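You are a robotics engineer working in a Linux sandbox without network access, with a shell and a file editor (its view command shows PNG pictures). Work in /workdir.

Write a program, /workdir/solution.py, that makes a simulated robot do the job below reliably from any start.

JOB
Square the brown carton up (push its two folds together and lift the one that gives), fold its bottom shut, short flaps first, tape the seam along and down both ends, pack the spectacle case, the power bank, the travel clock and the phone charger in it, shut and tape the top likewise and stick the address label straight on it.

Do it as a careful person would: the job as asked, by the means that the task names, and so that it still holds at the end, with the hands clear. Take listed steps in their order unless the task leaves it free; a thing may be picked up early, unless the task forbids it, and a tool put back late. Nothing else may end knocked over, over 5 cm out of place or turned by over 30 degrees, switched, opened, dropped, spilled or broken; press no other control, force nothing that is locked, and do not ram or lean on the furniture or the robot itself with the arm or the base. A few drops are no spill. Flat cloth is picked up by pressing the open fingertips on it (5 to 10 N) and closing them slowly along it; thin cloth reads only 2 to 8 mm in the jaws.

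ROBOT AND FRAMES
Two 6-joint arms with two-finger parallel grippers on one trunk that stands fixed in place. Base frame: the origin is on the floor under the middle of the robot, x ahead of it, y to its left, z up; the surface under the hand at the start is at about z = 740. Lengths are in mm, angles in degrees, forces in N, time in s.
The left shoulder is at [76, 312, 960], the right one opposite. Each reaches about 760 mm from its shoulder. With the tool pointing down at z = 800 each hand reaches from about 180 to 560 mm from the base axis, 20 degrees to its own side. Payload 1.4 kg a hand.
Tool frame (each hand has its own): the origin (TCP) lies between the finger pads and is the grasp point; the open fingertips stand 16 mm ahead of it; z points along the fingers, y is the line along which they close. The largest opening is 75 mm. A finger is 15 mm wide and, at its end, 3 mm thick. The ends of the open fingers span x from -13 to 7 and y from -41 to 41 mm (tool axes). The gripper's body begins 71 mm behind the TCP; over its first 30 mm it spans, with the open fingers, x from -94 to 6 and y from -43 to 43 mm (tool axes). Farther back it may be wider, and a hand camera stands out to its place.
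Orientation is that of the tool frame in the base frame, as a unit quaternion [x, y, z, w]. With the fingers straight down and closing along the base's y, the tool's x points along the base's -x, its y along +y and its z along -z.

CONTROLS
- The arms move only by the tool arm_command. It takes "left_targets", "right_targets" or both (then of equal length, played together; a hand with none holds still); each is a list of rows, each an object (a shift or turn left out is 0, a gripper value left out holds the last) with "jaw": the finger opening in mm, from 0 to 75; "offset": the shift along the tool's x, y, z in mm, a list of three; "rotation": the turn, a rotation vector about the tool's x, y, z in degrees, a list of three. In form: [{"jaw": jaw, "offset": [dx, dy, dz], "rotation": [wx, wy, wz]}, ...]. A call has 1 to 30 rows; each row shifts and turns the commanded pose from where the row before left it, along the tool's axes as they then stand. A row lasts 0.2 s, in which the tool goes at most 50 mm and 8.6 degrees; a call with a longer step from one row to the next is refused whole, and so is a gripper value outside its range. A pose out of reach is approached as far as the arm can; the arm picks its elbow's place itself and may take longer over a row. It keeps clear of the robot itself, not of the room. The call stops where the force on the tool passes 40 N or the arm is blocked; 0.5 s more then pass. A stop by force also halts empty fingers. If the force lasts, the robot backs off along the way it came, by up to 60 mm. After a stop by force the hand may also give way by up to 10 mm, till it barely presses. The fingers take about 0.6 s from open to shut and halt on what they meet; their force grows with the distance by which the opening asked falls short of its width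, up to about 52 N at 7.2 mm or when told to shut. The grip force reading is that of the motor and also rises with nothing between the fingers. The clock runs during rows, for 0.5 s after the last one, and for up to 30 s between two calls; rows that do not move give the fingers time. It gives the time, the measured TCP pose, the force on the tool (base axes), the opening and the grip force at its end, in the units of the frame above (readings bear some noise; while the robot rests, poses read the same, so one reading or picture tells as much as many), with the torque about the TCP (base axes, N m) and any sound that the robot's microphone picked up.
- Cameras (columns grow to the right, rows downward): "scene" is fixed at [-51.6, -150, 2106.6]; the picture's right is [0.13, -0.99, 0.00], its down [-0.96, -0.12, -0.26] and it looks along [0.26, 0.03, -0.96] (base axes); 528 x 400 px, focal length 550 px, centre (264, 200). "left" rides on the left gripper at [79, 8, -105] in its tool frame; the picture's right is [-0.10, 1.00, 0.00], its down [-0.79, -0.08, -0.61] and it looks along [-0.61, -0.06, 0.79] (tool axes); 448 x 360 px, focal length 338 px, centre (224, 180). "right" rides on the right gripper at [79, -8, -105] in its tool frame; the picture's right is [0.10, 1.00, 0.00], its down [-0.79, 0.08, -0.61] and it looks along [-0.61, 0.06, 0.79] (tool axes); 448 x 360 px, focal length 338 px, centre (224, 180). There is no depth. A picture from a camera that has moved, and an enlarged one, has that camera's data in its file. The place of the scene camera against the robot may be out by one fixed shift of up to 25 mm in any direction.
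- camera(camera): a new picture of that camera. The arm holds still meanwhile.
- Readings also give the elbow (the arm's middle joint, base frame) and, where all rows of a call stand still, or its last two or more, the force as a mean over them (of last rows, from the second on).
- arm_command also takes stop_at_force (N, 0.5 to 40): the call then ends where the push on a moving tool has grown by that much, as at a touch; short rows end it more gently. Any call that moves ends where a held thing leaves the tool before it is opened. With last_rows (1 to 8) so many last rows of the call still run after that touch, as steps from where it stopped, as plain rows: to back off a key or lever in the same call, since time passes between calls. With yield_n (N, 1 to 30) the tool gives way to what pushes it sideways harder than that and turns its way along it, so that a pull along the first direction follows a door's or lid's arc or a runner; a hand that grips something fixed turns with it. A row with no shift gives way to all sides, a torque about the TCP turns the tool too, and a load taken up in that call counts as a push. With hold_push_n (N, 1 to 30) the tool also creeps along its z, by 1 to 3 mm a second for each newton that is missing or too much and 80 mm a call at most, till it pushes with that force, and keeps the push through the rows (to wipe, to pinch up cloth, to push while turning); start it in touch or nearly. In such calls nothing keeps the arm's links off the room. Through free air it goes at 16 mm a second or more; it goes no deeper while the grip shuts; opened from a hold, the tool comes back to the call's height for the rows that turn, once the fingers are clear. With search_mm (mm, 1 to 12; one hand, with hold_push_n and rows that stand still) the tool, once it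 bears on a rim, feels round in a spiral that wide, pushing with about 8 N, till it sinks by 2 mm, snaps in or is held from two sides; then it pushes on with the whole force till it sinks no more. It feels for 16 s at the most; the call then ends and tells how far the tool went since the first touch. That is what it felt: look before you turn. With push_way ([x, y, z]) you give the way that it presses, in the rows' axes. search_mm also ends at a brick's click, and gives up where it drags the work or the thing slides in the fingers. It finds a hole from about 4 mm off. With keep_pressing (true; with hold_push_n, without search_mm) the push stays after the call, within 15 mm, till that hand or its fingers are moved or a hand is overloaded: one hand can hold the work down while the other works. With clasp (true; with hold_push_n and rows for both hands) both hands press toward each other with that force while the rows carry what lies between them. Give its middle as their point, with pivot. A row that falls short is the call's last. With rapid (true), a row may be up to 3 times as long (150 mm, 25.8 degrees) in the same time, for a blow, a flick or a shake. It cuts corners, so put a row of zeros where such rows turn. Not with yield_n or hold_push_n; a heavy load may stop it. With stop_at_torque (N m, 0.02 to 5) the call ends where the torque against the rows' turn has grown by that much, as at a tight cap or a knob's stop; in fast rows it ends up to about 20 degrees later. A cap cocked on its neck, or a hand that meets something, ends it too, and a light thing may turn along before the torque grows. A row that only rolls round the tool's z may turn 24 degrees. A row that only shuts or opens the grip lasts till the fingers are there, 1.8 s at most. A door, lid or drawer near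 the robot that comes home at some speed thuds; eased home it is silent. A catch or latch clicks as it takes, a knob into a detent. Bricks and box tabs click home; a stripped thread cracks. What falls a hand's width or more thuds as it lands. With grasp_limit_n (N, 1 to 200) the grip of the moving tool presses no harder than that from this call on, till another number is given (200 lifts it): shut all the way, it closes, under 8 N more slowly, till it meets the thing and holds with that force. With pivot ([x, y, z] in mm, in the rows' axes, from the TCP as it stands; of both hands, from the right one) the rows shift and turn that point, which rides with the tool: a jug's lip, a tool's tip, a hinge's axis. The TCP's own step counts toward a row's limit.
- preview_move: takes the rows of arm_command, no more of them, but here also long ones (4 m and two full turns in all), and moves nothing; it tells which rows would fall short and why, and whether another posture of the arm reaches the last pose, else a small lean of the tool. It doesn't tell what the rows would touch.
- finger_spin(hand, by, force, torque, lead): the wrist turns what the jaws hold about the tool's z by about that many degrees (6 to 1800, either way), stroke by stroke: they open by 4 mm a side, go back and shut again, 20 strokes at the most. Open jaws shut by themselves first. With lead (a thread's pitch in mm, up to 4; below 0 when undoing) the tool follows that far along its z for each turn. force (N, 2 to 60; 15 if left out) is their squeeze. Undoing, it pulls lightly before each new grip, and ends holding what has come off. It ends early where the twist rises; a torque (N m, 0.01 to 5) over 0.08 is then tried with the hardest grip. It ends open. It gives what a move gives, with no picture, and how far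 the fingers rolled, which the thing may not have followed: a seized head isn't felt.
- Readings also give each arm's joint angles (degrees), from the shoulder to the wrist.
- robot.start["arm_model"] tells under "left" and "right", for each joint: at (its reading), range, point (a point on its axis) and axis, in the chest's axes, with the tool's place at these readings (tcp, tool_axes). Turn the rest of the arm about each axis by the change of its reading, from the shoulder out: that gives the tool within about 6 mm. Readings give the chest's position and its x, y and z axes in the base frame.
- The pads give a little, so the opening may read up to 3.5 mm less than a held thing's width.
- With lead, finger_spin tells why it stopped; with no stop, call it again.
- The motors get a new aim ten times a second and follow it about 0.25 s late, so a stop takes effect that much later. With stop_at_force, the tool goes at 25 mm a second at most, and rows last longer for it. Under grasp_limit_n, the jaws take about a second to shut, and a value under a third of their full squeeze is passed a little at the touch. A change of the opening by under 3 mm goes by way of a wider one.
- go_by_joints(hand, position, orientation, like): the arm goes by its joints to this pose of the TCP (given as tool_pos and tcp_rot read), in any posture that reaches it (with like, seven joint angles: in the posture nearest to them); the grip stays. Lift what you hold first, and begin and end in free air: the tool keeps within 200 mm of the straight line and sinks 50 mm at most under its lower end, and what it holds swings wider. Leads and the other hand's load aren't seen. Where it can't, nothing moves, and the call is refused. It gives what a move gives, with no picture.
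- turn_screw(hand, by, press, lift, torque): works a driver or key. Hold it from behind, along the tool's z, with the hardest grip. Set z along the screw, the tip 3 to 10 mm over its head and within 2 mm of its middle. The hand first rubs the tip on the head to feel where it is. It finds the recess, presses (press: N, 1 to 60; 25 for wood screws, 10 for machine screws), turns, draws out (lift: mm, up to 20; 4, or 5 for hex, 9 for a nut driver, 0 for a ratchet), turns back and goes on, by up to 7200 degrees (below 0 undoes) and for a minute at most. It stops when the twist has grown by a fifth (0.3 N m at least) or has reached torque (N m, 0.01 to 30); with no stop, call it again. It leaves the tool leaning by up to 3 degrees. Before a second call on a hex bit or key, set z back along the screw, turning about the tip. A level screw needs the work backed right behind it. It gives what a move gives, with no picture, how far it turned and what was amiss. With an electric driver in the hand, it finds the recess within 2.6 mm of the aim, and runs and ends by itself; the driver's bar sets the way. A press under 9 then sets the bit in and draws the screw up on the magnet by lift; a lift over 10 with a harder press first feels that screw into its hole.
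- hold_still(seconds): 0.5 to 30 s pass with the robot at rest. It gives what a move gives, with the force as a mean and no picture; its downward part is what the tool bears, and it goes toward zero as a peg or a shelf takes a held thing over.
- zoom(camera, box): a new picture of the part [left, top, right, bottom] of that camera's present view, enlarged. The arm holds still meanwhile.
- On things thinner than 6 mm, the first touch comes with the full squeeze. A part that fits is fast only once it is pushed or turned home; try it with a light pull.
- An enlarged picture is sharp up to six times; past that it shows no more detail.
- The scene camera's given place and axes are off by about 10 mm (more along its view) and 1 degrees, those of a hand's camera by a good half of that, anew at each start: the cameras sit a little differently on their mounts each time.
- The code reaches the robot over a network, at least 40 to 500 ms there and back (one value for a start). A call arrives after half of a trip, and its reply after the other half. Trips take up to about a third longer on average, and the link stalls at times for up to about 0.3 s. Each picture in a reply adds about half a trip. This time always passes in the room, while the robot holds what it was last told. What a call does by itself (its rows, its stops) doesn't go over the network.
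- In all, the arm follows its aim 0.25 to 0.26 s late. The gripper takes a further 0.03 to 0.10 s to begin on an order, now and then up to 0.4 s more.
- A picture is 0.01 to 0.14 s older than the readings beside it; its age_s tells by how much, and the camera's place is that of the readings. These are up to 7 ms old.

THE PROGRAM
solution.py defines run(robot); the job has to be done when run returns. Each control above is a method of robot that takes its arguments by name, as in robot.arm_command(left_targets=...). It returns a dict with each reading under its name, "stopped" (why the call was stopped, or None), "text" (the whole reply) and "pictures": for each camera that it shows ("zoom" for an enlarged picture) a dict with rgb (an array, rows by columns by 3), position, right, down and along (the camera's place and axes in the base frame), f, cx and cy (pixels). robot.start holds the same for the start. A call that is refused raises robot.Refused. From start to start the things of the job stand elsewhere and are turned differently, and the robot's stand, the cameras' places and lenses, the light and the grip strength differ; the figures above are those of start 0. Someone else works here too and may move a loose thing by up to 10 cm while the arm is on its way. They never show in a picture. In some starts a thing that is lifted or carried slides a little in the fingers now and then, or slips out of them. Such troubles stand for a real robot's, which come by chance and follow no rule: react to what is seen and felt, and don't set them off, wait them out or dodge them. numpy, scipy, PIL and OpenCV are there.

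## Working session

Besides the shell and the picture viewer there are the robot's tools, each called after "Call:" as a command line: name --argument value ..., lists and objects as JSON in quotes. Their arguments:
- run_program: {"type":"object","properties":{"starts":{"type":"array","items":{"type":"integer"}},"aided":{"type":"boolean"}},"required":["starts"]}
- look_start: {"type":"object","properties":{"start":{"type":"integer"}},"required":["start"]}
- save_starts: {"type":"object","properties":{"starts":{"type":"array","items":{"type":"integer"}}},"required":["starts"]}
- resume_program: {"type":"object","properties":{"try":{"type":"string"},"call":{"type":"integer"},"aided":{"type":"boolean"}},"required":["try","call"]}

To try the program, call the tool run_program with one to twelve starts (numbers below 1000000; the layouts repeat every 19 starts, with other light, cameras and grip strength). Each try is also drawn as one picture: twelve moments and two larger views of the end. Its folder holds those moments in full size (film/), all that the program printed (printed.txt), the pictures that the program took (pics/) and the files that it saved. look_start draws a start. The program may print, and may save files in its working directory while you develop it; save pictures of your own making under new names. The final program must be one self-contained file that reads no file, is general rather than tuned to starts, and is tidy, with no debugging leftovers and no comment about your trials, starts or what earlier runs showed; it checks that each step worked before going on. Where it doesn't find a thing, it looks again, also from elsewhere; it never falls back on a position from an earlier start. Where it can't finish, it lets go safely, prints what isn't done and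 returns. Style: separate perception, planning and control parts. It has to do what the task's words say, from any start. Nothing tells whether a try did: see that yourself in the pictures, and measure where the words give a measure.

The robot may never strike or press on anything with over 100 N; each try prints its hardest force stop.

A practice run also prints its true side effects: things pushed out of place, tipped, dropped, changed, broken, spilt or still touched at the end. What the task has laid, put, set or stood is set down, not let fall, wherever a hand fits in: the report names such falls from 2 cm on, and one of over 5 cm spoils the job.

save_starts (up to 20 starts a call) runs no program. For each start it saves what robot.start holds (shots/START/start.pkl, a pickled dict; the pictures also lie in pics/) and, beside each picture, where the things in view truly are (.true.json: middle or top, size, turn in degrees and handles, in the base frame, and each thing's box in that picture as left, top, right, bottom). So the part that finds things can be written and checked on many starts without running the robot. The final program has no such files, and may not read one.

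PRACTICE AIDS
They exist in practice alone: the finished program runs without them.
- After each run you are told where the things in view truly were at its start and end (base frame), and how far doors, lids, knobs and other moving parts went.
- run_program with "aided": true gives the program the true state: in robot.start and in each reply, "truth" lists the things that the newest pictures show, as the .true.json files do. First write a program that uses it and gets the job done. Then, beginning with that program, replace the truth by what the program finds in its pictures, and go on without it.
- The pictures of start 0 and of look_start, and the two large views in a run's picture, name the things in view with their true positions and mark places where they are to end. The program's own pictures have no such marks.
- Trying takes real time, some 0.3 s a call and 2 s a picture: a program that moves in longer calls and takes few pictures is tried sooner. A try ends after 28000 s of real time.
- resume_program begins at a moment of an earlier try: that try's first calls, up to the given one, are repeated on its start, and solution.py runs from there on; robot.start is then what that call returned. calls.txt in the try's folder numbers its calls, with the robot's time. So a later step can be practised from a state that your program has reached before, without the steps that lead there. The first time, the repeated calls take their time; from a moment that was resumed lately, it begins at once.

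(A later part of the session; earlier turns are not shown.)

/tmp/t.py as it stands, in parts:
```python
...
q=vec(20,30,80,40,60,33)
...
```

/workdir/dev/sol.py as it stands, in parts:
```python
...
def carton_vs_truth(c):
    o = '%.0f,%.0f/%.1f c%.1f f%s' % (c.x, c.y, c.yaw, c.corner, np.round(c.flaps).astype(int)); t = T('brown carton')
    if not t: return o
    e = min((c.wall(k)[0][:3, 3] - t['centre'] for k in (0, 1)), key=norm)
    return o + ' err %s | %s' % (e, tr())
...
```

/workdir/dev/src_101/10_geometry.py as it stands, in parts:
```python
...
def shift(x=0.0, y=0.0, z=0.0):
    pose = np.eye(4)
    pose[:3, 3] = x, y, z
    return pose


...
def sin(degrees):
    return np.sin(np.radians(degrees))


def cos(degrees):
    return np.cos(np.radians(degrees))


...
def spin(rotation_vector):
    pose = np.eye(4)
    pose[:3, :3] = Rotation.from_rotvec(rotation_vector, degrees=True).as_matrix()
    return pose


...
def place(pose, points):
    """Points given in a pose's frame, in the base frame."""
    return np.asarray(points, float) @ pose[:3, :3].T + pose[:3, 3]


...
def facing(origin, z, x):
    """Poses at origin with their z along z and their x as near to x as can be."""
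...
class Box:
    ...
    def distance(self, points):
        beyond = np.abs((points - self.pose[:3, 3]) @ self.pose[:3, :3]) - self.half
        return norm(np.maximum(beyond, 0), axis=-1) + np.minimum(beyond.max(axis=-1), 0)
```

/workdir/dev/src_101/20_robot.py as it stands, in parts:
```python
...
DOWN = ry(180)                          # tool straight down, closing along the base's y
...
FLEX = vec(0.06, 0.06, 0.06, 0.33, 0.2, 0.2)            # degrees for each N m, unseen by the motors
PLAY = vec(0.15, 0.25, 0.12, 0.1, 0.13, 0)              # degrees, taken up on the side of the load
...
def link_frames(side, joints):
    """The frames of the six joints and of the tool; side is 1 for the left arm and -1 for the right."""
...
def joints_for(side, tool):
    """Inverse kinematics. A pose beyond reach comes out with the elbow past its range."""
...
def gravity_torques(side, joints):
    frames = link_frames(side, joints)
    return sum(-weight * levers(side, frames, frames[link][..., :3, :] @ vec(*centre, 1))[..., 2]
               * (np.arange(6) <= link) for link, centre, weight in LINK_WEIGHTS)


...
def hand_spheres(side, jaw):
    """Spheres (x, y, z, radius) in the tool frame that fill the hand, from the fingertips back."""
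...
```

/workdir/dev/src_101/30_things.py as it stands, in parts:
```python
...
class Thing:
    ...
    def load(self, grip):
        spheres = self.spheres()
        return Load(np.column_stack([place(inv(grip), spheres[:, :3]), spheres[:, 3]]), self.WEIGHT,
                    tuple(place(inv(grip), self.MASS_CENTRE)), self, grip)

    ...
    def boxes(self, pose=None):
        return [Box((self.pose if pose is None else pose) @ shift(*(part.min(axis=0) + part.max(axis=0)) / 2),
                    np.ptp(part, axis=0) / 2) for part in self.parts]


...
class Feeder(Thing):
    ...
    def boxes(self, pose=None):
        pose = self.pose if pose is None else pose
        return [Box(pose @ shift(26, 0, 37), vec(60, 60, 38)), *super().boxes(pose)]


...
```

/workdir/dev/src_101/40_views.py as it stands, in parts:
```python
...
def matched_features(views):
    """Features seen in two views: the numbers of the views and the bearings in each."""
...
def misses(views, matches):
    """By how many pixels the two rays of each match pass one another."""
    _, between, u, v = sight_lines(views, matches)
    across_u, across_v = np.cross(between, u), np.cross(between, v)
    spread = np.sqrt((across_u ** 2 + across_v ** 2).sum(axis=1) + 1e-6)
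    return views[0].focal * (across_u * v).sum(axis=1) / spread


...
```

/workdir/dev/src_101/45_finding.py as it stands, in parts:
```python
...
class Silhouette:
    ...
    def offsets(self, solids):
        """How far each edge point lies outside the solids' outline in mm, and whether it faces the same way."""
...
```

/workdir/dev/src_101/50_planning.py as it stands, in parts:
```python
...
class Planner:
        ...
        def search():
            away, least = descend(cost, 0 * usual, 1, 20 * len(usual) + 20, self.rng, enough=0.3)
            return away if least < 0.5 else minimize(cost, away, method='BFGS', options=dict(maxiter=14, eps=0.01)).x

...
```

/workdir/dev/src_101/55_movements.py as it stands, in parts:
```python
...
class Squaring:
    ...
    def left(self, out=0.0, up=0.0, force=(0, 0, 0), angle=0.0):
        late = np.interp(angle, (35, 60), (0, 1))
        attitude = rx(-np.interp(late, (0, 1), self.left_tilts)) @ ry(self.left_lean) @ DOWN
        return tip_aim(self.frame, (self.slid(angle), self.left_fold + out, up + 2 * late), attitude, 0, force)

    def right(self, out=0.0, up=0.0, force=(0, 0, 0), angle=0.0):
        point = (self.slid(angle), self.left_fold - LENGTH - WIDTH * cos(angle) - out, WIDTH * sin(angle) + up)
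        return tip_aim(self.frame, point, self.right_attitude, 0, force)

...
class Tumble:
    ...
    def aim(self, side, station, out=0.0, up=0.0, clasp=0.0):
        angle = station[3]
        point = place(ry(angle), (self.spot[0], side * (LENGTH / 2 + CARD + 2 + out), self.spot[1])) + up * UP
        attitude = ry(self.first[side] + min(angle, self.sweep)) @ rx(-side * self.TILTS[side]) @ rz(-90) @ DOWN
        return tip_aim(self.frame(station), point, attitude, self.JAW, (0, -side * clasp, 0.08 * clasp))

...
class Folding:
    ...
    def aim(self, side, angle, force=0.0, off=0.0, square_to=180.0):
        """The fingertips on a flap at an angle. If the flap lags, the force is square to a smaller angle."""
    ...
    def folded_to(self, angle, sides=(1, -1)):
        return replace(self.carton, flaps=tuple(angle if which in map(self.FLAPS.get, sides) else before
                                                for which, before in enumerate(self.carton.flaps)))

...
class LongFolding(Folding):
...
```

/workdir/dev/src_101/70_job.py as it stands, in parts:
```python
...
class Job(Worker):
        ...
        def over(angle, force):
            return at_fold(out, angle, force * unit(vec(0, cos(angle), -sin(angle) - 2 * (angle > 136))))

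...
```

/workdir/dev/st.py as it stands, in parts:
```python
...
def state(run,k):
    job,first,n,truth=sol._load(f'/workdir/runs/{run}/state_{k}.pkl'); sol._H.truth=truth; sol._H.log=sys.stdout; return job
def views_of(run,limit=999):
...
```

```bash
cd /workdir; cat > dev/t_long.py <<'EOF'
import re
def case(run,step=7):
    L=open(f'/workdir/runs/{run}/log.txt').read().split(f'STEP {step} ')[1]
    m=re.search(r'# (\d+) fold \{(.*?)\}',L); ch={k:float(v) for k,v in (x.split('=') for x in m[2].split())}
    return state(run,step),ch
for run in ('101_start8','101_start10','101_start13'):
    job,ch=case(run); way=LongFolding(job.carton,**ch); print(run,sol.carton_vs_truth(job.carton)[:70],job.left.offsets,job.right.offsets)
    for side in (1,-1):
        o=[]
        for ang in (0,12,26,50):
            S=hand_spheres(side,0); c=place(way.aim(side,ang).pose,S[:,:3]); g=np.min([b.distance(c)-S[:,3] for b in way.folded_to(ang).boxes()],0)
            i=np.argsort(g[2:])[:2]+2; o.append(f'{ang}: '+' '.join(f's{k}={g[k]:.0f}@{np.round(place(inv(job.carton.top),c[k])[1:]).astype(int)}' for k in i))
        print('  ',side,*o, 'cam',np.round(place(inv(job.carton.top),c[-1])))
EOF
dev/py < dev/t_long.py; ls runs/101_start8/film; grep -E "^(20[6-9]|24[0-9]|27[0-9]) " runs/101_start8/calls.txt | tr '\n' ' ' | sed 's/ s arm_command//g'
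```

```text
101_start8 407,-124/1.2 c86.8 f[-3  4 88 88] err [5.  8.4 0. ] | bw:92 carton 325 [ 0.4  2.5 -0.8 -7.1  1.1  2.2] [-0.2 -0.2 -0.2  1.  -0.9 -3.8]
   1 0: s5=-3@[40 77] s3=-3@[29 65] 12: s3=0@[29 65] s5=2@[40 76] 26: s3=3@[29 61] s2=5@[29 61] 50: s3=7@[29 49] s2=8@[29 49] cam [-38. 167.  56.]
   -1 0: s5=-7@[-15  75] s3=-5@[-3 64] 12: s5=-3@[-15  75] s3=-2@[-3 64] 26: s3=1@[-2 61] s2=2@[-2 61] 50: s3=6@[-1 50] s2=7@[-1 50] cam [  50. -138.   52.]
101_start10 397,-113/-0.2 c88.0 f[ 6  3 88 88] err [0.9 9.1 0. ] | bw:92 carton 31 [-0.3 -0.6  0.4 -0.  -0.9  1.3] [-0.2 -0.2  2.4  2.2  0.7 -3.6]
   1 0: s3=-2@[15 67] s5=-1@[23 80] 12: s3=1@[15 66] s2=3@[15 66] 26: s3=4@[15 63] s2=6@[15 62] 50: s3=8@[15 51] s2=9@[15 50] cam [-45. 149.  79.]
   -1 0: s5=-5@[-21  77] s3=-4@[-10  65] 12: s3=-1@[-10  65] s5=-1@[-21  77] 26: s3=2@[-9 62] s2=4@[-9 62] 50: s3=7@[-8 51] s2=8@[-8 50] cam [  54. -145.   64.]
101_start13 414,-126/1.6 c90.2 f[ 6 -3 88 88] err [ 3.8 -2.2  0. ] | bw:91 carton  [ 0.5  0.6  0.1 -4.4  2.3  2.5] [ 0.2  1.1 -0.2 -3.7  1.2 -2.9]
   1 0: s3=-2@[27 65] s5=-2@[37 78] 12: s3=1@[27 65] s2=2@[27 64] 26: s3=4@[27 62] s2=5@[27 61] 50: s3=8@[27 50] s2=8@[27 49] cam [-42. 164.  64.]
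   -1 0: s5=-9@[-9 73] s3=-6@[ 4 63] 12: s5=-5@[-9 73] s3=-3@[ 4 63] 26: s28=-0@[-132   48] s3=0@[ 5 61] 50: s3=6@[ 7 50] s2=7@[ 7 50] cam [  51. -130.   56.]
00_0s.png
01_23s.png
02_49s.png
03_72s.png
04_96s.png
05_132s.png
06_185s.png
07_245s.png
08_314s.png
09_425s.png
10_527s.png
11_650s.png
206 433.4 207 434.6 208 435.7 209 436.7 240 530.4 241 531.4 242 532.8 243 533.8 244 534.9 245 543.5 s hold_still 246 548.1 247 553.9 248 555.3 249 555.4 s camera 270 625.2 271 626.2 272 627.2 273 628.5 274 629.9 275 630.9 276 631.9 277 640.5 s hold_still 278 645.4 279 648.3 
```

```bash
cd /workdir; sed -n 1,150p src/40_views.py; dev/py <<'EOF'
import re
for run in sorted(glob.glob('runs/10[01]_*')+glob.glob('runs/09[579]_*')):
    run=run[5:]
    try: a,b=state(run,1),state(run,2)
    except Exception: continue
    c=re.search(r'cal (\d+ \S+)',open(f'runs/{run}/log.txt').read())[1]
    print(run[:4]+run[9:],c,'L',a.left.offsets[1:4],b.left.offsets[1:4],'R',a.right.offsets[1:4],b.right.offsets[1:4])
EOF
```

```text
# ======================================================================================================
# PERCEPTION
# ======================================================================================================

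FINGER_OUTLINE = ((7, 16), (-3, 16), (-15, 0), (-45, -30), (-94, -45), (-94, -60), (7, -60))


def grown(mask, pixels):
    disc = cv2.getStructuringElement(cv2.MORPH_ELLIPSE, (2 * pixels + 1,) * 2)
    return cv2.dilate(mask.astype(np.uint8), disc) > 0


class View:
    """A hand camera's picture with the camera's true pose and the part of it that the robot hides."""

    def __init__(self, picture, arm, other):
        self.rgb = np.array(picture['rgb'], np.uint8)
        self.focal, self.centre = picture['f'], vec(picture['cx'], picture['cy']) - 0.5
        self.arm, self.mount = arm, arm.mount_in(picture)
        self.joints_less_offsets = arm.joints - arm.offsets
        self.pose = self._kinds = None
        self.locate()
        self.hidden = self._robot_mask(arm, other)

    def locate(self):
        """Works out the camera's pose by the arm's present calibration."""
        self.pose = self.arm.tool(self.joints_less_offsets + self.arm.offsets) @ self.mount @ self.arm.mount_error

    def local(self, points):
        return (points - self.pose[:3, 3]) @ self.pose[:3, :3]

    def pixels(self, points):
        local = self.local(points)
        return self.centre + self.focal * local[..., :2] / np.maximum(local[..., 2:], 15)

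    def bearings(self, pixels):
        flat = (np.asarray(pixels, float) - self.centre) / self.focal
        return unit(np.concatenate([flat, np.ones_like(flat[..., :1])], axis=-1))

    def at_height(self, pixels, z):
        rays = self.bearings(pixels) @ self.pose[:3, :3].T
        return self.pose[:3, 3] + rays * (z - self.pose[2, 3]) / np.minimum(rays[..., 2:], -0.05)

    def shows(self, points):
        """Which points lie in the part of the picture that the robot leaves free."""
        free = sampled((~self.hidden).astype(np.uint8), self.pixels(points).reshape(1, -1, 2))
        return (free.reshape(points.shape[:-1]) > 0) & (self.local(points)[..., 2] > 50)

    def coloured(self, colours):
        """The mask of the pixels that have one of the named colours."""
        if self._kinds is None:
            tint = tints(cv2.GaussianBlur(self.rgb.astype(np.float32), (0, 0), 0.9)) - self.arm.table_tint
            nearest = np.argmin([(tint[..., 0] - a) ** 2 + (tint[..., 1] - b) ** 2 for a, b in COLOURS.values()], axis=0)
            warmer_than_table = tint[..., 0] - tint[..., 1] > 0.08 - 0.12 * np.minimum(tint[..., 2], 0)
            nearest = np.where(nearest < 2, warmer_than_table, nearest)     # shadows warm the table's colour too
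            neutral = np.abs(tint[..., :2] - COLOURS['white']).max(axis=-1) < 0.17
            self._kinds = np.where(neutral & (tint[..., 2] < -0.62), len(COLOURS), nearest).astype(np.uint8)
        return np.isin([*COLOURS, 'black'], colours)[self._kinds]

    def covered(self, solids):
        """The mask of the pixels on which convex solids, each given by its corners, are seen."""
        mask = np.zeros(self.rgb.shape[:2], np.uint8)
        for corners in solids:
            if self.local(corners)[:, 2].max() > 15:
                cv2.fillConvexPoly(mask, cv2.convexHull(np.round(self.pixels(corners)).astype(np.int32)), 1)
        return mask > 0

    def _robot_mask(self, arm, other):
        solids = [place(arm.pose, [(x, sign * (arm.width / 2 + out * (8 - 0.3 * z)), z)
                                   for x, z in FINGER_OUTLINE for out in (0, 1)]) for sign in (-1, 1)]
        solids.append(Box(arm.pose @ shift(-44, 0, -69), vec(50, 48, 11)).corners())
        ball = unit(np.vstack([CUBE, np.eye(3), -np.eye(3)]))
        solids += [centre + 1.25 * radius * ball for centre, radius in zip(*other.spheres(other.joints))]
        pixels = np.indices(self.rgb.shape[1::-1]).T[2::4, 2::4]
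        on_deck = DECK.distance(self.at_height(pixels, DECK.pose[2, 3] + DECK.half[2])) < 1
        return grown(self.covered(solids) | on_deck.repeat(4, axis=0).repeat(4, axis=1), 5)


def matched_features(views):
    """Features seen in two views: the numbers of the views and the bearings in each."""
    sift = cv2.SIFT_create(700, contrastThreshold=0.015, enable_precise_upscale=True)
    found = {}
    for number, view in enumerate(views):
        free = (~grown(view.hidden, 18)).astype(np.uint8)
        keys, codes = sift.detectAndCompute(cv2.cvtColor(view.rgb, cv2.COLOR_RGB2GRAY), free)
        if len(keys) >= 15:
            found[number] = view.bearings([key.pt for key in keys]), np.sqrt(codes / codes.sum(1, keepdims=True))
    matches = [np.zeros((0, 8))]
    for i, j in combinations(found, 2):
        unlike = 1 - found[i][1] @ found[j][1].T
        best_two = np.partition(unlike, 1, axis=1)
        distinct = best_two[:, 0] < 0.56 * best_two[:, 1]
        a, b = found[i][0][distinct], found[j][0][unlike.argmin(axis=1)[distinct]]
        if len(np.unique(b, axis=0)) < 15:
            continue
        _, fitting = cv2.findEssentialMat(a[:, :2] / a[:, 2:], b[:, :2] / b[:, 2:], np.eye(3), cv2.RANSAC,
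                                          0.995, 1.2 / views[i].focal, 200)
        if fitting is not None and fitting.sum() >= 15:
            matches.append(np.column_stack([np.full((len(a), 2), (i, j)), a, b])[fitting[:, 0] > 0])
    matches = np.vstack(matches)
    return matches[:, 0].astype(int), matches[:, 1].astype(int), matches[:, 2:5], matches[:, 5:]


def sight_lines(views, matches):
    """For each match: the first camera's place, the way to the second, and the two rays."""
    i, j, a, b = matches
    poses = np.array([view.pose for view in views])
    return (poses[i, :3, 3], poses[j, :3, 3] - poses[i, :3, 3],
            np.einsum('nij,nj->ni', poses[i, :3, :3], a), np.einsum('nij,nj->ni', poses[j, :3, :3], b))


def misses(views, matches):
    """By how many pixels the two rays of each match pass one another."""
    _, between, u, v = sight_lines(views, matches)
    across_u, across_v = np.cross(between, u), np.cross(between, v)
    spread = np.sqrt((across_u ** 2 + across_v ** 2).sum(axis=1) + 1e-6)
    return views[0].focal * (across_u * v).sum(axis=1) / spread


def feature_points(views, matches, tolerance):
    """The places of the features whose rays meet within so many pixels and at a useful angle."""
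    origin, between, u, v = sight_lines(views, matches)
    across = np.cross(u, v)
    size = (across ** 2).sum(axis=1) + 1e-9
    reach = (np.cross(between, v) * across).sum(axis=1) / size
    good = (size > 0.06) & (reach > 100) & (reach < 1000) & (np.abs(misses(views, matches)) < tolerance)
    return (origin + u * reach[:, None])[good]


class Calibration:
    """Finds each arm's joint offsets, camera mount and base shift from features seen in many postures."""

    SPREAD = vec(0.4, 0.5, 0.5, 2, 2, 2, 4, 4, 7, 0.5, 0.5, 0.5, 3, 3, 3)

    def __init__(self, arms):
        self.arms = arms
        # The readings are taken as about right with the tool straight down in the middle of its range.
        self.middles = [joints_for(arm.side, shift(400, 200 * arm.side, 800) @ DOWN) for arm in arms]
        self.sags = [sag(arm.side, middle) for arm, middle in zip(arms, self.middles)]

    def _misses(self, values, views, matches):
        for arm, own, middle, sagged in zip(self.arms, values.reshape(len(self.arms), -1), self.middles, self.sags):
            arm.offsets, arm.mount_error = own[:6], shift(*own[6:9]) @ spin(own[9:12])
            read, true = link_frames(arm.side, [middle, middle + own[:6] + sagged])[-1][:, :3, 3]
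            arm.base = shift(*(own[12:] + read - true))
        for view in views:
            view.locate()
        return misses(views, matches)

    def fit(self, views, matches):
095_0 4851 0.37 L [-0.  -0.2  3.3] [-0.  -0.2  3.3] R [-0.3  0.6 -2.3] [ 0.   0.2 -2.2]
095_12 7630 0.43 L [ 0.1 -0.3  0.3] [ 0.  -0.3  0.3] R [0.2 0.5 2.4] [0.3 0.4 2.3]
095_16 5512 0.38 L [ 0.4 -0.1  1.9] [ 0.2 -0.1  1.9] R [-0.1 -0.5 -0.6] [-0.1 -0.6 -0.6]
095_4 3206 0.50 L [ 0.5 -0.5  3.7] [ 0.8 -0.6  3.9] R [ 0.5  0.7 -4.2] [ 0.5  0.7 -4.3]
097_0 4532 0.40 L [-0.1 -0.3  3.5] [-0.1 -0.3  3.4] R [-0.1  0.6 -2.4] [ 0.1  0.2 -2.4]
097_1 6970 0.27 L [-0.6  0.2  0. ] [-0.5  0.2 -0. ] R [-0.3 -0.6  0.7] [-0.3 -0.6  0.8]
099_1 7107 0.29 L [-0.4  0.1  0.1] [-0.4  0.1  0.1] R [-0.4 -0.6  0.8] [-0.5 -0.6  0.8]
099_2 6668 0.31 L [-0.3  0.3  0.3] [-0.2  0.2  0.4] R [-0.  -0.6  0.5] [-0.  -0.5  0.5]
099_3 4988 0.36 L [ 0.3  0.1 -1.7] [ 0.4  0.2 -1.7] R [0.4 0.3 0.9] [0.4 0.3 0.9]
099_4 3123 0.54 L [ 0.6 -0.1  3.4] [ 0.6 -0.3  3.8] R [ 0.6  0.5 -4.2] [ 0.7  0.6 -4.3]
100_2 6764 0.36 L [-0.4  0.7  0.1] [-0.3  0.5  0.2] R [-0.1 -0.5  0.5] [-0.1 -0.5  0.5]
100_3 5231 0.33 L [ 0.4  0.1 -1.7] [ 0.4  0.1 -1.7] R [0.4 0.3 0.9] [0.4 0.4 0.9]
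100_4 3022 0.49 L [ 0.6 -0.2  3.5] [ 0.6 -0.2  3.7] R [ 0.5  0.4 -4.1] [ 0.5  0.5 -4.1]
100_5 5425 0.41 L [-0.2 -0.   1.7] [-0.2 -0.   1.7] R [ 0.3 -0.1  2.2] [ 0.3 -0.1  2.3]
100_6 7579 0.29 L [-0.1 -0.6 -0.1] [-0.2 -0.6 -0. ] R [-0.3 -0.1 -1.5] [-0.3 -0.1 -1.4]
100_7 4970 0.33 L [-0.3  0.2 -0.1] [-0.3 -0.   0.2] R [-0.4 -0.1 -0.3] [-0.4 -0.1 -0.2]
101_10 2773 0.57 L [-0.5 -0.   0.3] [-0.6  0.4 -0. ] R [-0.2  2.4  2.2] [-0.2  2.4  2.2]
101_11 3168 0.36 L [-0.5  0.4 -2. ] [-0.3  0.1 -2. ] R [ 0.1  0.4 -0.7] [ 0.1  0.4 -0.7]
101_13 5403 0.67 L [ 0.5  0.2 -4.5] [ 0.6  0.1 -4.4] R [ 1.2 -0.3 -3.6] [ 1.1 -0.2 -3.7]
101_14 2336 0.33 L [-0.7 -0.1  0. ] [-0.6 -0.  -0.1] R [-0.2 -0.2  0.4] [-0.2 -0.1  0.3]
101_15 4389 0.30 L [-1.2 -0.4  1.2] [-1.2 -0.2  1. ] R [-0.3 -0.   0.7] [-0.3 -0.   0.7]
101_3 5228 0.39 L [ 0.4  0.1 -1.5] [ 0.4  0.1 -1.6] R [0.3 0.4 0.9] [0.3 0.4 0.9]
101_8 3187 0.62 L [ 2.3 -0.8 -7.5] [ 2.5 -0.8 -7.1] R [-0.2 -0.2  1.1] [-0.2 -0.2  1. ]
101_9 3186 0.27 L [ 0.1  0.2 -2.7] [-0.   0.3 -2.7] R [ 0.7 -0.3  1. ] [ 0.6 -0.3  1. ]
```

```bash
cd /workdir; sed -n 150,174p src/40_views.py; grep -H levels runs/101_*/log.txt | sed 's/runs.//; s/.log.txt//' | cut -c1-90; cat > dev/t_cal.py <<'EOF'
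from scipy.optimize import least_squares
import os
def data(run):
    f=f'/workdir/dev/cal_{run}.pkl'
    if not os.path.exists(f):
        job,V=views_of(run,34); M=matched_features(V)
        for v in V:
            j=json.load(open(v.file)); v.read=joints_for(v.arm.side,facing(j['position'],j['along'],j['right'])@inv(v.arm.mount))
        pickle.dump(([(v.arm.side,v.read,v.mount,v.focal) for v in V],M),open(f,'wb'))
    return pickle.load(open(f,'rb'))
class W: pass
GR=dict(off=[.4,.5,.5,2,2,2],cam=[4,4,7,.5,.5,.5],base=[3,3,3],rot=[1,1],flex=[.05,.05,.2,.2],play=[.3]*6,gain=[.01]*6,ecc=[.5]*12,fs=[.5],ps=[1.],foc=[.01])
def fit(run,groups,sub=2,over={}):
    D,M=data(run); M=tuple(m[::sub] for m in M); G={g:np.array(over.get(g,GR[g]),float) for g in ['off','cam','base']+groups}
    sp=np.concatenate(list(G.values())); n=len(sp); sides=np.array([d[0] for d in D]); Q=np.array([d[1] for d in D]); Mo=np.array([d[2] for d in D])
    T={s:gravity_torques(s,Q[sides==s]) for s in (1,-1)}; mid={s:joints_for(s,shift(400,200*s,800)@DOWN) for s in (1,-1)}; Tm={s:gravity_torques(s,mid[s]) for s in (1,-1)}
    def split(x): return dict(zip(G,np.split(x*sp,np.cumsum([len(v) for v in G.values()])[:-1])))
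    def true(p,q,t):
        fl=FLEX*(1+p.get('fs',[0])[0])+np.r_[0,p.get('flex',np.zeros(4)),0]; e=p.get('ecc',np.zeros(12))
        return q+p['off']+fl*t+(PLAY*(1+p.get('ps',[0])[0])+p.get('play',0))*np.tanh(t/.05)+p.get('gain',0)*(q-[0,20,90,30,90,0])+e[:6]*sin(q)+e[6:]*cos(q)
    def poses(x):
        P=np.zeros((len(D),4,4))
        for k,s in enumerate((1,-1)):
            p=split(x[k*n:k*n+n]); R=shift(60,300*s,960)@spin(np.r_[p.get('rot',np.zeros(2)),0])@shift(-60,-300*s,-960)
            a=link_frames(s,mid[s])[-1][:3,3]; b=(R@link_frames(s,true(p,mid[s],Tm[s]))[-1])[:3,3]
            P[sides==s]=shift(*(p['base']+a-b))@R@link_frames(s,true(p,Q[sides==s],T[s]))[-1]@Mo[sides==s]@shift(*p['cam'][:3])@spin(p['cam'][3:])
        V=[]
        for p,d in zip(P,D): w=W(); w.pose=p; w.focal=d[3]; V.append(w)
        return V
    x=np.zeros(2*n)
    for sc in (8,2,.8):
        def f(x):
            m=misses(poses(x),M); return np.r_[np.sign(m)*np.sqrt(np.log1p((m/sc)**2))*.5*sub**.5,x]
        r=least_squares(f,x,max_nfev=8); x=r.x
    m=misses(poses(x),M); kind=sides[M[0]]+sides[M[1]]
    return r.cost,[(int((kind==k).sum()*sub),round(float(np.median(np.abs(m[kind==k]))),2)) for k in (2,0,-2)],[split(x[:n]),split(x[n:])],poses(x),M
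if __name__=='__main__':
  np.set_printoptions(precision=2)
  for run in ('101_start8','101_start10','101_start13'):
    for g in ([],['rot'],['flex'],['play'],['gain'],['ecc']):
        c,k,p,*_=fit(run,g); print(run,g,'%.0f'%c,k,*[q[g[0]] for q in p if g and g!=['ecc']])
EOF
time dev/py < dev/t_cal.py
```

```text
    def fit(self, views, matches):
        """Sets the arms and the views to the best values; returns the median miss in pixels."""
        spread = np.tile(self.SPREAD, len(self.arms))
        best = robust_fit(lambda values: (self._misses(values, views, matches), 0.4), 0 * spread, spread,
                          (25, 10, 4, 2, 1, 0.7, 0.7, 0.7))
        dbg('values', best)
        return np.median(np.abs(self._misses(best, views, matches)))


def find_leaflet(points, tolerance, rng):
    """The printed board that stands behind the work, as a box through the feature points on it."""
    points = points[(points[:, 2] > TABLE + 20) & (points[:, 2] < TABLE + 400) & (points[:, 0] > 300)]
    if np.sum(points[:, 2] > TABLE + 95) < 100:
        return None
    design = np.column_stack([np.ones(len(points)), points[:, 1:]])
    trials = [np.linalg.lstsq(design[rows], points[rows, 0], rcond=None)[0]
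              for rows in rng.integers(len(points), size=(200, 3))]
    on = max((np.abs(design @ plane - points[:, 0]) < tolerance for plane in trials), key=np.sum)
    plane = np.linalg.lstsq(design[on], points[on, 0], rcond=None)[0]
    pose = facing(points[on].mean(axis=0), vec(-1, *plane[1:]), (0, 0, 1))
    low, high = np.percentile(place(inv(pose), points[on & (points[:, 2] > TABLE + 95)]), (0.2, 99.8), axis=0)
    low[0] = (TABLE - pose[2, 3]) / pose[2, 0]
    return Box(pose @ shift(*(low + high)[:2] / 2), vec(*(high - low)[:2] / 2 + (15, 45), 2))


101_start10:# 138 levels [  -2.7  201.4    2.9   -1.8 -198.7    2.8]
101_start11:# 128 levels [  -3.7  198.1    1.9   -2.6 -199.9    4.5]
101_start13:# 138 levels [  -1.7  201.6   -1.7   -0.4 -204.    -2.7]
101_start14:# 132 levels [  -6.7  201.4    1.5   -5.5 -201.1    3.9]
101_start15:# 162 levels [  -5.3  202.3    1.1   -2.1 -198.2    1.1]
101_start3:# 172 levels [  -2.6  202.5   -0.5   -4.8 -200.    -2.4]
101_start8:# 137 levels [  -2.9  199.4    5.7   -2.5 -202.2   -2.4]
101_start9:# 121 levels [  -4.7  199.4    1.4   -0.4 -201.9    1.8]
101_start8 [] 690 [(838, 2.09), (1220, 0.84), (1298, 0.45)]
101_start8 ['rot'] 670 [(838, 1.74), (1220, 0.78), (1298, 0.44)] [-0.29 -2.33] [1.26 2.36]
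101_start8 ['flex'] 661 [(838, 1.47), (1220, 0.79), (1298, 0.43)] [-0.01  0.11  1.13  0.05] [ 0.04  0.03 -0.04  0.22]
101_start8 ['play'] 604 [(838, 1.53), (1220, 0.82), (1298, 0.46)] [-0.    1.    0.24  0.05  0.1   0.  ] [-0.   -0.05 -0.09 -0.31 -0.13  0.  ]
101_start8 ['gain'] 534 [(838, 0.93), (1220, 0.55), (1298, 0.46)] [ 0.05 -0.01 -0.01 -0.03  0.02 -0.01] [-0.01 -0.01 -0.   -0.   -0.    0.  ]
101_start8 ['ecc'] 474 [(838, 0.77), (1220, 0.39), (1298, 0.31)]
101_start10 [] 482 [(890, 0.51), (568, 0.77), (1532, 0.79)]
101_start10 ['rot'] 478 [(890, 0.51), (568, 0.73), (1532, 0.78)] [ 0.17 -0.43] [1.27 0.42]
101_start10 ['flex'] 419 [(890, 0.33), (568, 0.68), (1532, 0.55)] [-0.   -0.02 -0.48 -0.22] [-0.05  0.08  0.72 -0.22]
101_start10 ['play'] 468 [(890, 0.57), (568, 0.8), (1532, 0.7)] [-0.   -0.12  0.06 -0.04 -0.14 -0.  ] [ 0.    0.04  0.67  0.08 -0.2   0.  ]
101_start10 ['gain'] 413 [(890, 0.34), (568, 0.54), (1532, 0.58)] [-0.01  0.01 -0.    0.   -0.    0.  ] [-0.   -0.01  0.01  0.    0.    0.  ]
101_start10 ['ecc'] 362 [(890, 0.3), (568, 0.43), (1532, 0.38)]
101_start13 [] 854 [(1250, 0.67), (1660, 0.71), (2834, 0.76)]
101_start13 ['rot'] 838 [(1250, 0.65), (1660, 0.69), (2834, 0.74)] [-0.6  -0.09] [0.78 0.16]
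101_start13 ['flex'] 722 [(1250, 0.58), (1660, 0.46), (2834, 0.5)] [-0.03 -0.02  0.44 -0.09] [ 0.14  0.12 -0.15 -0.3 ]
101_start13 ['play'] 703 [(1250, 0.65), (1660, 0.46), (2834, 0.49)] [-0.    0.03  0.06  0.01 -0.   -0.  ] [ 0.    0.51 -0.21 -0.23 -0.04  0.  ]
101_start13 ['gain'] 783 [(1250, 0.58), (1660, 0.58), (2834, 0.66)] [ 0.01 -0.    0.   -0.    0.01  0.  ] [ 0.01  0.02  0.01  0.01  0.   -0.  ]
101_start13 ['ecc'] 607 [(1250, 0.4), (1660, 0.31), (2834, 0.35)]
real	0m20.619s
user	0m20.481s
sys	0m0.080s
```

```bash
cd /workdir && wc -l src/*.py && cat src/20_robot.py && cat dev/t_cal.py
```

```text
   167 src/10_geometry.py
   194 src/20_robot.py
   164 src/30_things.py
   174 src/40_views.py
   250 src/45_finding.py
   185 src/50_planning.py
   373 src/55_movements.py
   194 src/60_control.py
   276 src/65_handling.py
   568 src/70_job.py
  2545 total
# ======================================================================================================
# MODEL OF THE ROBOT
# ======================================================================================================

TABLE = 740.0
DOWN = ry(180)                          # tool straight down, closing along the base's y
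TIP = vec(2, 0, 16)                     # the end of the shut fingers, in the tool frame
OPEN = 75.0
FLANGE = ry(90) @ shift(44, 0, 166.3)   # from the last joint to the tool
UPPER_ARM, FOREARM, FOREARM_RISE, WRIST_LINK = 264.0, 245.0, 60.0, 74.0
JOINT_RANGE = np.array([[-148, -88, 24, -88, 2, -118], [173, 118, 175, 88, 178, 118]], float)
STIFFNESS = np.radians([80, 80, 80, 10, 10, 10])        # N m for each degree that a joint lags its command
FRICTION = vec(0.3, 0.83, 0.48, 0.35, 0.42, 0.42)       # degrees of lag before a joint moves
FLEX = vec(0.06, 0.06, 0.06, 0.33, 0.2, 0.2)            # degrees for each N m, unseen by the motors
PLAY = vec(0.15, 0.25, 0.12, 0.1, 0.13, 0)              # degrees, taken up on the side of the load
LINK_WEIGHTS = ((1, (0, 0, 132), 12.2), (2, (122, 0, 30), 8.3), (3, (37, 0, 0), 4.5),
                (4, (0, 0, 0), 3.4), (5, (85, 0, 0), 7.4))
DECK_FRONT = 160.0                      # of the plate on which the arms stand
DECK = Box(shift(DECK_FRONT - 200, 0, 819), vec(200, 455, 36))
ROBOT_BODY = [DECK, Box(shift(0, 0, 1130), vec(48, 48, 280)), Box(shift(10, 0, 1450), vec(100, 150, 110)),
              *[Box(shift(60, y, 905), vec(55, 55, 55)) for y in (300, -300)]]


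def link_frames(side, joints):
    """The frames of the six joints and of the tool; side is 1 for the left arm and -1 for the right."""
    q = np.moveaxis(np.asarray(joints, float), -1, 0)
    frames = [shift(60, 300 * side, 960) @ rz(-side * q[0])]
    for step in (shift(20) @ ry(q[1]), shift(z=UPPER_ARM) @ ry(q[2] - 90),
                 shift(FOREARM, 0, FOREARM_RISE) @ ry(q[3]), shift(WRIST_LINK) @ rz(side * (q[4] - 90)),
                 rx(-side * q[5]), FLANGE):
        frames.append(frames[-1] @ step)
    return frames


def joints_for(side, tool):
    """Inverse kinematics. A pose beyond reach comes out with the elbow past its range."""
    hand = shift(-60, -300 * side, -960) @ tool @ inv(FLANGE)
    azimuth = atan2(hand[..., 1, 3], hand[..., 0, 3])
    hand = rz(-azimuth) @ hand
    swing = np.degrees(np.arcsin(np.clip(hand[..., 1, 0], -1, 1)))
    pitch = wrap(atan2(-hand[..., 2, 0], hand[..., 0, 0]) - 60) + 60
    rolled = rz(-swing) @ ry(-pitch) @ hand
    out = hand[..., 0, 3] - 20 - WRIST_LINK * cos(pitch)
    up = hand[..., 2, 3] + WRIST_LINK * sin(pitch)
    lower = np.hypot(FOREARM, FOREARM_RISE)
    stretch = (out ** 2 + up ** 2 - UPPER_ARM ** 2 - lower ** 2) / (2 * UPPER_ARM * lower)
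    bend = np.degrees(np.arccos(np.clip(stretch, -1, 1))) - 60 * np.maximum(stretch - 1, 0)
    shoulder = atan2(out, up) - atan2(lower * sin(bend), UPPER_ARM + lower * cos(bend))
    elbow = bend + atan2(FOREARM_RISE, FOREARM)
    return np.stack([-side * azimuth, shoulder, elbow, pitch - shoulder - elbow + 90, 90 + side * swing,
                     -side * atan2(rolled[..., 2, 1], rolled[..., 1, 1])], axis=-1)


def levers(side, frames, point):
    """The torque on each joint for a unit force at a point along each base axis (6 x 3, in m)."""
    axes = [sign * frame[..., :3, column] for frame, column, sign
            in zip(frames, (2, 1, 1, 1, 2, 0), (-side, 1, 1, 1, side, -side))]
    arms = [point - frame[..., :3, 3] for frame in frames[:6]]
    return np.cross(np.stack(axes, axis=-2), np.stack(arms, axis=-2)) / 1000


def gravity_torques(side, joints):
    frames = link_frames(side, joints)
    return sum(-weight * levers(side, frames, frames[link][..., :3, :] @ vec(*centre, 1))[..., 2]
               * (np.arange(6) <= link) for link, centre, weight in LINK_WEIGHTS)


def sag(side, joints, effort=0.0):
    """How far the links lie from the motors' readings, under their weight and the motors' further effort."""
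    torques = gravity_torques(side, joints) - effort
    return FLEX * torques + PLAY * np.tanh(torques / 0.05)


def hand_spheres(side, jaw):
    """Spheres (x, y, z, radius) in the tool frame that fill the hand, from the fingertips back."""
    fingers = [(x, sign * (jaw / 2 + out), z, radius) for x, z, out, radius
               in ((2, 11, 1, 5), (-3, -2, 1, 9), (-6, -18, 2, 13), (-25, -28, 3, 13), (-8, -48, 7, 17),
                   (-42, -49, 6, 18), (-82, -52, 9, 17)) for sign in (-1, 1)]
    body = [(x, y, -69, 17) for x in (-78, -44, -10) for y in (-27, 0, 27)]
    wrist = [(-44, 0, -100, 31), (-44, 0, -130, 31), (-44, 0, -166, 38)]
    camera = [(0, 0, -115, 15), (35, 0, -115, 15), (79, 8 * side, -112, 26)]
    return np.array(fingers + body + wrist + camera, float)


UPPER_ARM_SPHERES = np.array([(0, 0, z, 40) for z in np.linspace(UPPER_ARM, 0, 7)])
FOREARM_SPHERES = np.array([(x, -11, FOREARM_RISE + 9, radius) for x, radius
                            in zip(np.linspace(24, FOREARM, 7), (57, 48, 40, 35, 35, 40, 48))])
WRIST_SPHERES = np.array([(0, 5, 0, 41), (40, 0, 55, 33), (WRIST_LINK, 0, 62, 39)], float)


@dataclass
class Load:
    """What a hand carries, in the tool frame."""
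    spheres: np.ndarray = field(default_factory=lambda: np.zeros((0, 4)))
    weight: float = 0.0
    centre: tuple = (0, 0, 0)
    thing: object = None
    grip: np.ndarray = None     # the tool's pose in the thing's frame

    def __bool__(self):
        return len(self.spheres) > 0


@dataclass
class Aim:
    """Where a tool is to be, with which opening, and the force that its point `at` is to exert."""
    pose: np.ndarray
    jaw: float = None
    force: tuple = (0, 0, 0)
    at: tuple = tuple(TIP)

    def moved(self, by):
        return replace(self, pose=shift(*by) @ self.pose)

    def pressing(self, force):
        return replace(self, force=force)

    def towards(self, other, share):
        force = (1 - share) * vec(*self.force) + share * vec(*other.force)
        return replace(other, pose=blend(self.pose, other.pose, share, other.at), force=force)


class Arm:
    """One arm: its calibration and its present state. Joint angles are the true ones unless called `read`."""

    def __init__(self, name, side):
        self.name, self.side = name, side
        self.offsets = np.zeros(6)      # true joint angles less their readings
        self.base = np.eye(4)           # true place of the arm against its drawing
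        self.mount = np.eye(4)          # the hand camera in the tool frame, as the robot gives it
        self.mount_error = np.eye(4)    # the true camera against that
        self.table_tint = np.zeros(3)   # the colour in which that camera sees the table
        self.load = Load()
        self.read = np.zeros(6)
        self.command = np.zeros(6)      # the joint angles last asked of the motors
        self.effort = np.zeros(6)       # torques asked for beyond the arm's own weight
        self.width = OPEN

    @property
    def joints(self):
        return self.read + self.offsets + sag(self.side, self.read, self.effort)

    @property
    def pose(self):
        return self.tool(self.joints)

    @property
    def camera(self):
        return self.mount @ self.mount_error

    def mount_in(self, picture):
        """The camera's mount by a picture's data, which also makes up for the rounding of the joint readings."""
        return inv(link_frames(self.side, self.read)[-1]) @ facing(picture['position'], picture['along'], picture['right'])

    @property
    def tip(self):
        return place(self.pose, TIP)

    def tool(self, joints):
        return self.base @ link_frames(self.side, joints)[-1]

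    def solve(self, pose):
        return joints_for(self.side, inv(self.base) @ pose)

    def margin(self, joints):
        """Degrees left to the nearest joint limit."""
        read = joints - self.offsets
        return np.minimum(read - JOINT_RANGE[0], JOINT_RANGE[1] - read).min(axis=-1)

    def levers(self, joints, point):
        frames = link_frames(self.side, joints)
        return levers(self.side, frames, (frames[-1] @ vec(*point, 1))[..., :3])

    def effort_for(self, joints, force, at):
        """The torques that bear the load and exert a force at a point of the tool."""
        pushing = np.einsum('...ij,...j->...i', self.levers(joints, at), np.asarray(force, float))
        return pushing + self.levers(joints, self.load.centre)[..., 2] * self.load.weight

    def commands_for(self, joints, effort):
        """What to ask of the soft joints for them to stand at these angles and exert these torques."""
        return joints - self.offsets - sag(self.side, joints, effort) + effort / STIFFNESS

    def spheres(self, joints, jaw=None, as_read=False):
        """Centres and radii of the spheres that fill the hand, its load, the wrist, forearm and upper arm."""
        frames = link_frames(self.side, joints)
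        hand = np.vstack([hand_spheres(self.side, self.width if jaw is None else jaw), self.load.spheres])
        parts = ((frames[6], hand), (frames[3], WRIST_SPHERES), (frames[2], FOREARM_SPHERES),
                 (frames[1], UPPER_ARM_SPHERES))
        centres = [own[:, :3] @ np.swapaxes(frame[..., :3, :3], -1, -2) + frame[..., None, :3, 3]
                   for frame, own in parts]
        return (np.concatenate(centres, axis=-2) + (0 if as_read else self.base[:3, 3]),
                np.concatenate([own[:, 3] for _, own in parts]))


from scipy.optimize import least_squares
import os
def data(run):
    f=f'/workdir/dev/cal_{run}.pkl'
    if not os.path.exists(f):
        job,V=views_of(run,34); M=matched_features(V)
        for v in V:
            j=json.load(open(v.file)); v.read=joints_for(v.arm.side,facing(j['position'],j['along'],j['right'])@inv(v.arm.mount))
        pickle.dump(([(v.arm.side,v.read,v.mount,v.focal) for v in V],M),open(f,'wb'))
    return pickle.load(open(f,'rb'))
class W: pass
GR=dict(off=[.4,.5,.5,2,2,2],cam=[4,4,7,.5,.5,.5],base=[3,3,3],rot=[1,1],flex=[.05,.05,.2,.2],play=[.3]*6,gain=[.01]*6,ecc=[.5]*12,fs=[.5],ps=[1.],foc=[.01])
def fit(run,groups,sub=2,over={}):
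    D,M=data(run); M=tuple(m[::sub] for m in M); G={g:np.array(over.get(g,GR[g]),float) for g in ['off','cam','base']+groups}
    sp=np.concatenate(list(G.values())); n=len(sp); sides=np.array([d[0] for d in D]); Q=np.array([d[1] for d in D]); Mo=np.array([d[2] for d in D])
    T={s:gravity_torques(s,Q[sides==s]) for s in (1,-1)}; mid={s:joints_for(s,shift(400,200*s,800)@DOWN) for s in (1,-1)}; Tm={s:gravity_torques(s,mid[s]) for s in (1,-1)}
    def split(x): return dict(zip(G,np.split(x*sp,np.cumsum([len(v) for v in G.values()])[:-1])))
    def true(p,q,t):
        fl=FLEX*(1+p.get('fs',[0])[0])+np.r_[0,p.get('flex',np.zeros(4)),0]; e=p.get('ecc',np.zeros(12))
        return q+p['off']+fl*t+(PLAY*(1+p.get('ps',[0])[0])+p.get('play',0))*np.tanh(t/.05)+p.get('gain',0)*(q-[0,20,90,30,90,0])+e[:6]*sin(q)+e[6:]*cos(q)
    def poses(x):
        P=np.zeros((len(D),4,4))
        for k,s in enumerate((1,-1)):
            p=split(x[k*n:k*n+n]); R=shift(60,300*s,960)@spin(np.r_[p.get('rot',np.zeros(2)),0])@shift(-60,-300*s,-960)
            a=link_frames(s,mid[s])[-1][:3,3]; b=(R@link_frames(s,true(p,mid[s],Tm[s]))[-1])[:3,3]
            P[sides==s]=shift(*(p['base']+a-b))@R@link_frames(s,true(p,Q[sides==s],T[s]))[-1]@Mo[sides==s]@shift(*p['cam'][:3])@spin(p['cam'][3:])
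        V=[]
        for p,d in zip(P,D): w=W(); w.pose=p; w.focal=d[3]; V.append(w)
        return V
    x=np.zeros(2*n)
    for sc in (8,2,.8):
        def f(x):
            m=misses(poses(x),M); return np.r_[np.sign(m)*np.sqrt(np.log1p((m/sc)**2))*.5*sub**.5,x]
        r=least_squares(f,x,max_nfev=8); x=r.x
    m=misses(poses(x),M); kind=sides[M[0]]+sides[M[1]]
    return r.cost,[(int((kind==k).sum()*sub),round(float(np.median(np.abs(m[kind==k]))),2)) for k in (2,0,-2)],[split(x[:n]),split(x[n:])],poses(x),M
if __name__=='__main__':
  np.set_printoptions(precision=2)
  for run in ('101_start8','101_start10','101_start13'):
    for g in ([],['rot'],['flex'],['play'],['gain'],['ecc']):
        c,k,p,*_=fit(run,g); print(run,g,'%.0f'%c,k,*[q[g[0]] for q in p if g and g!=['ecc']])
```

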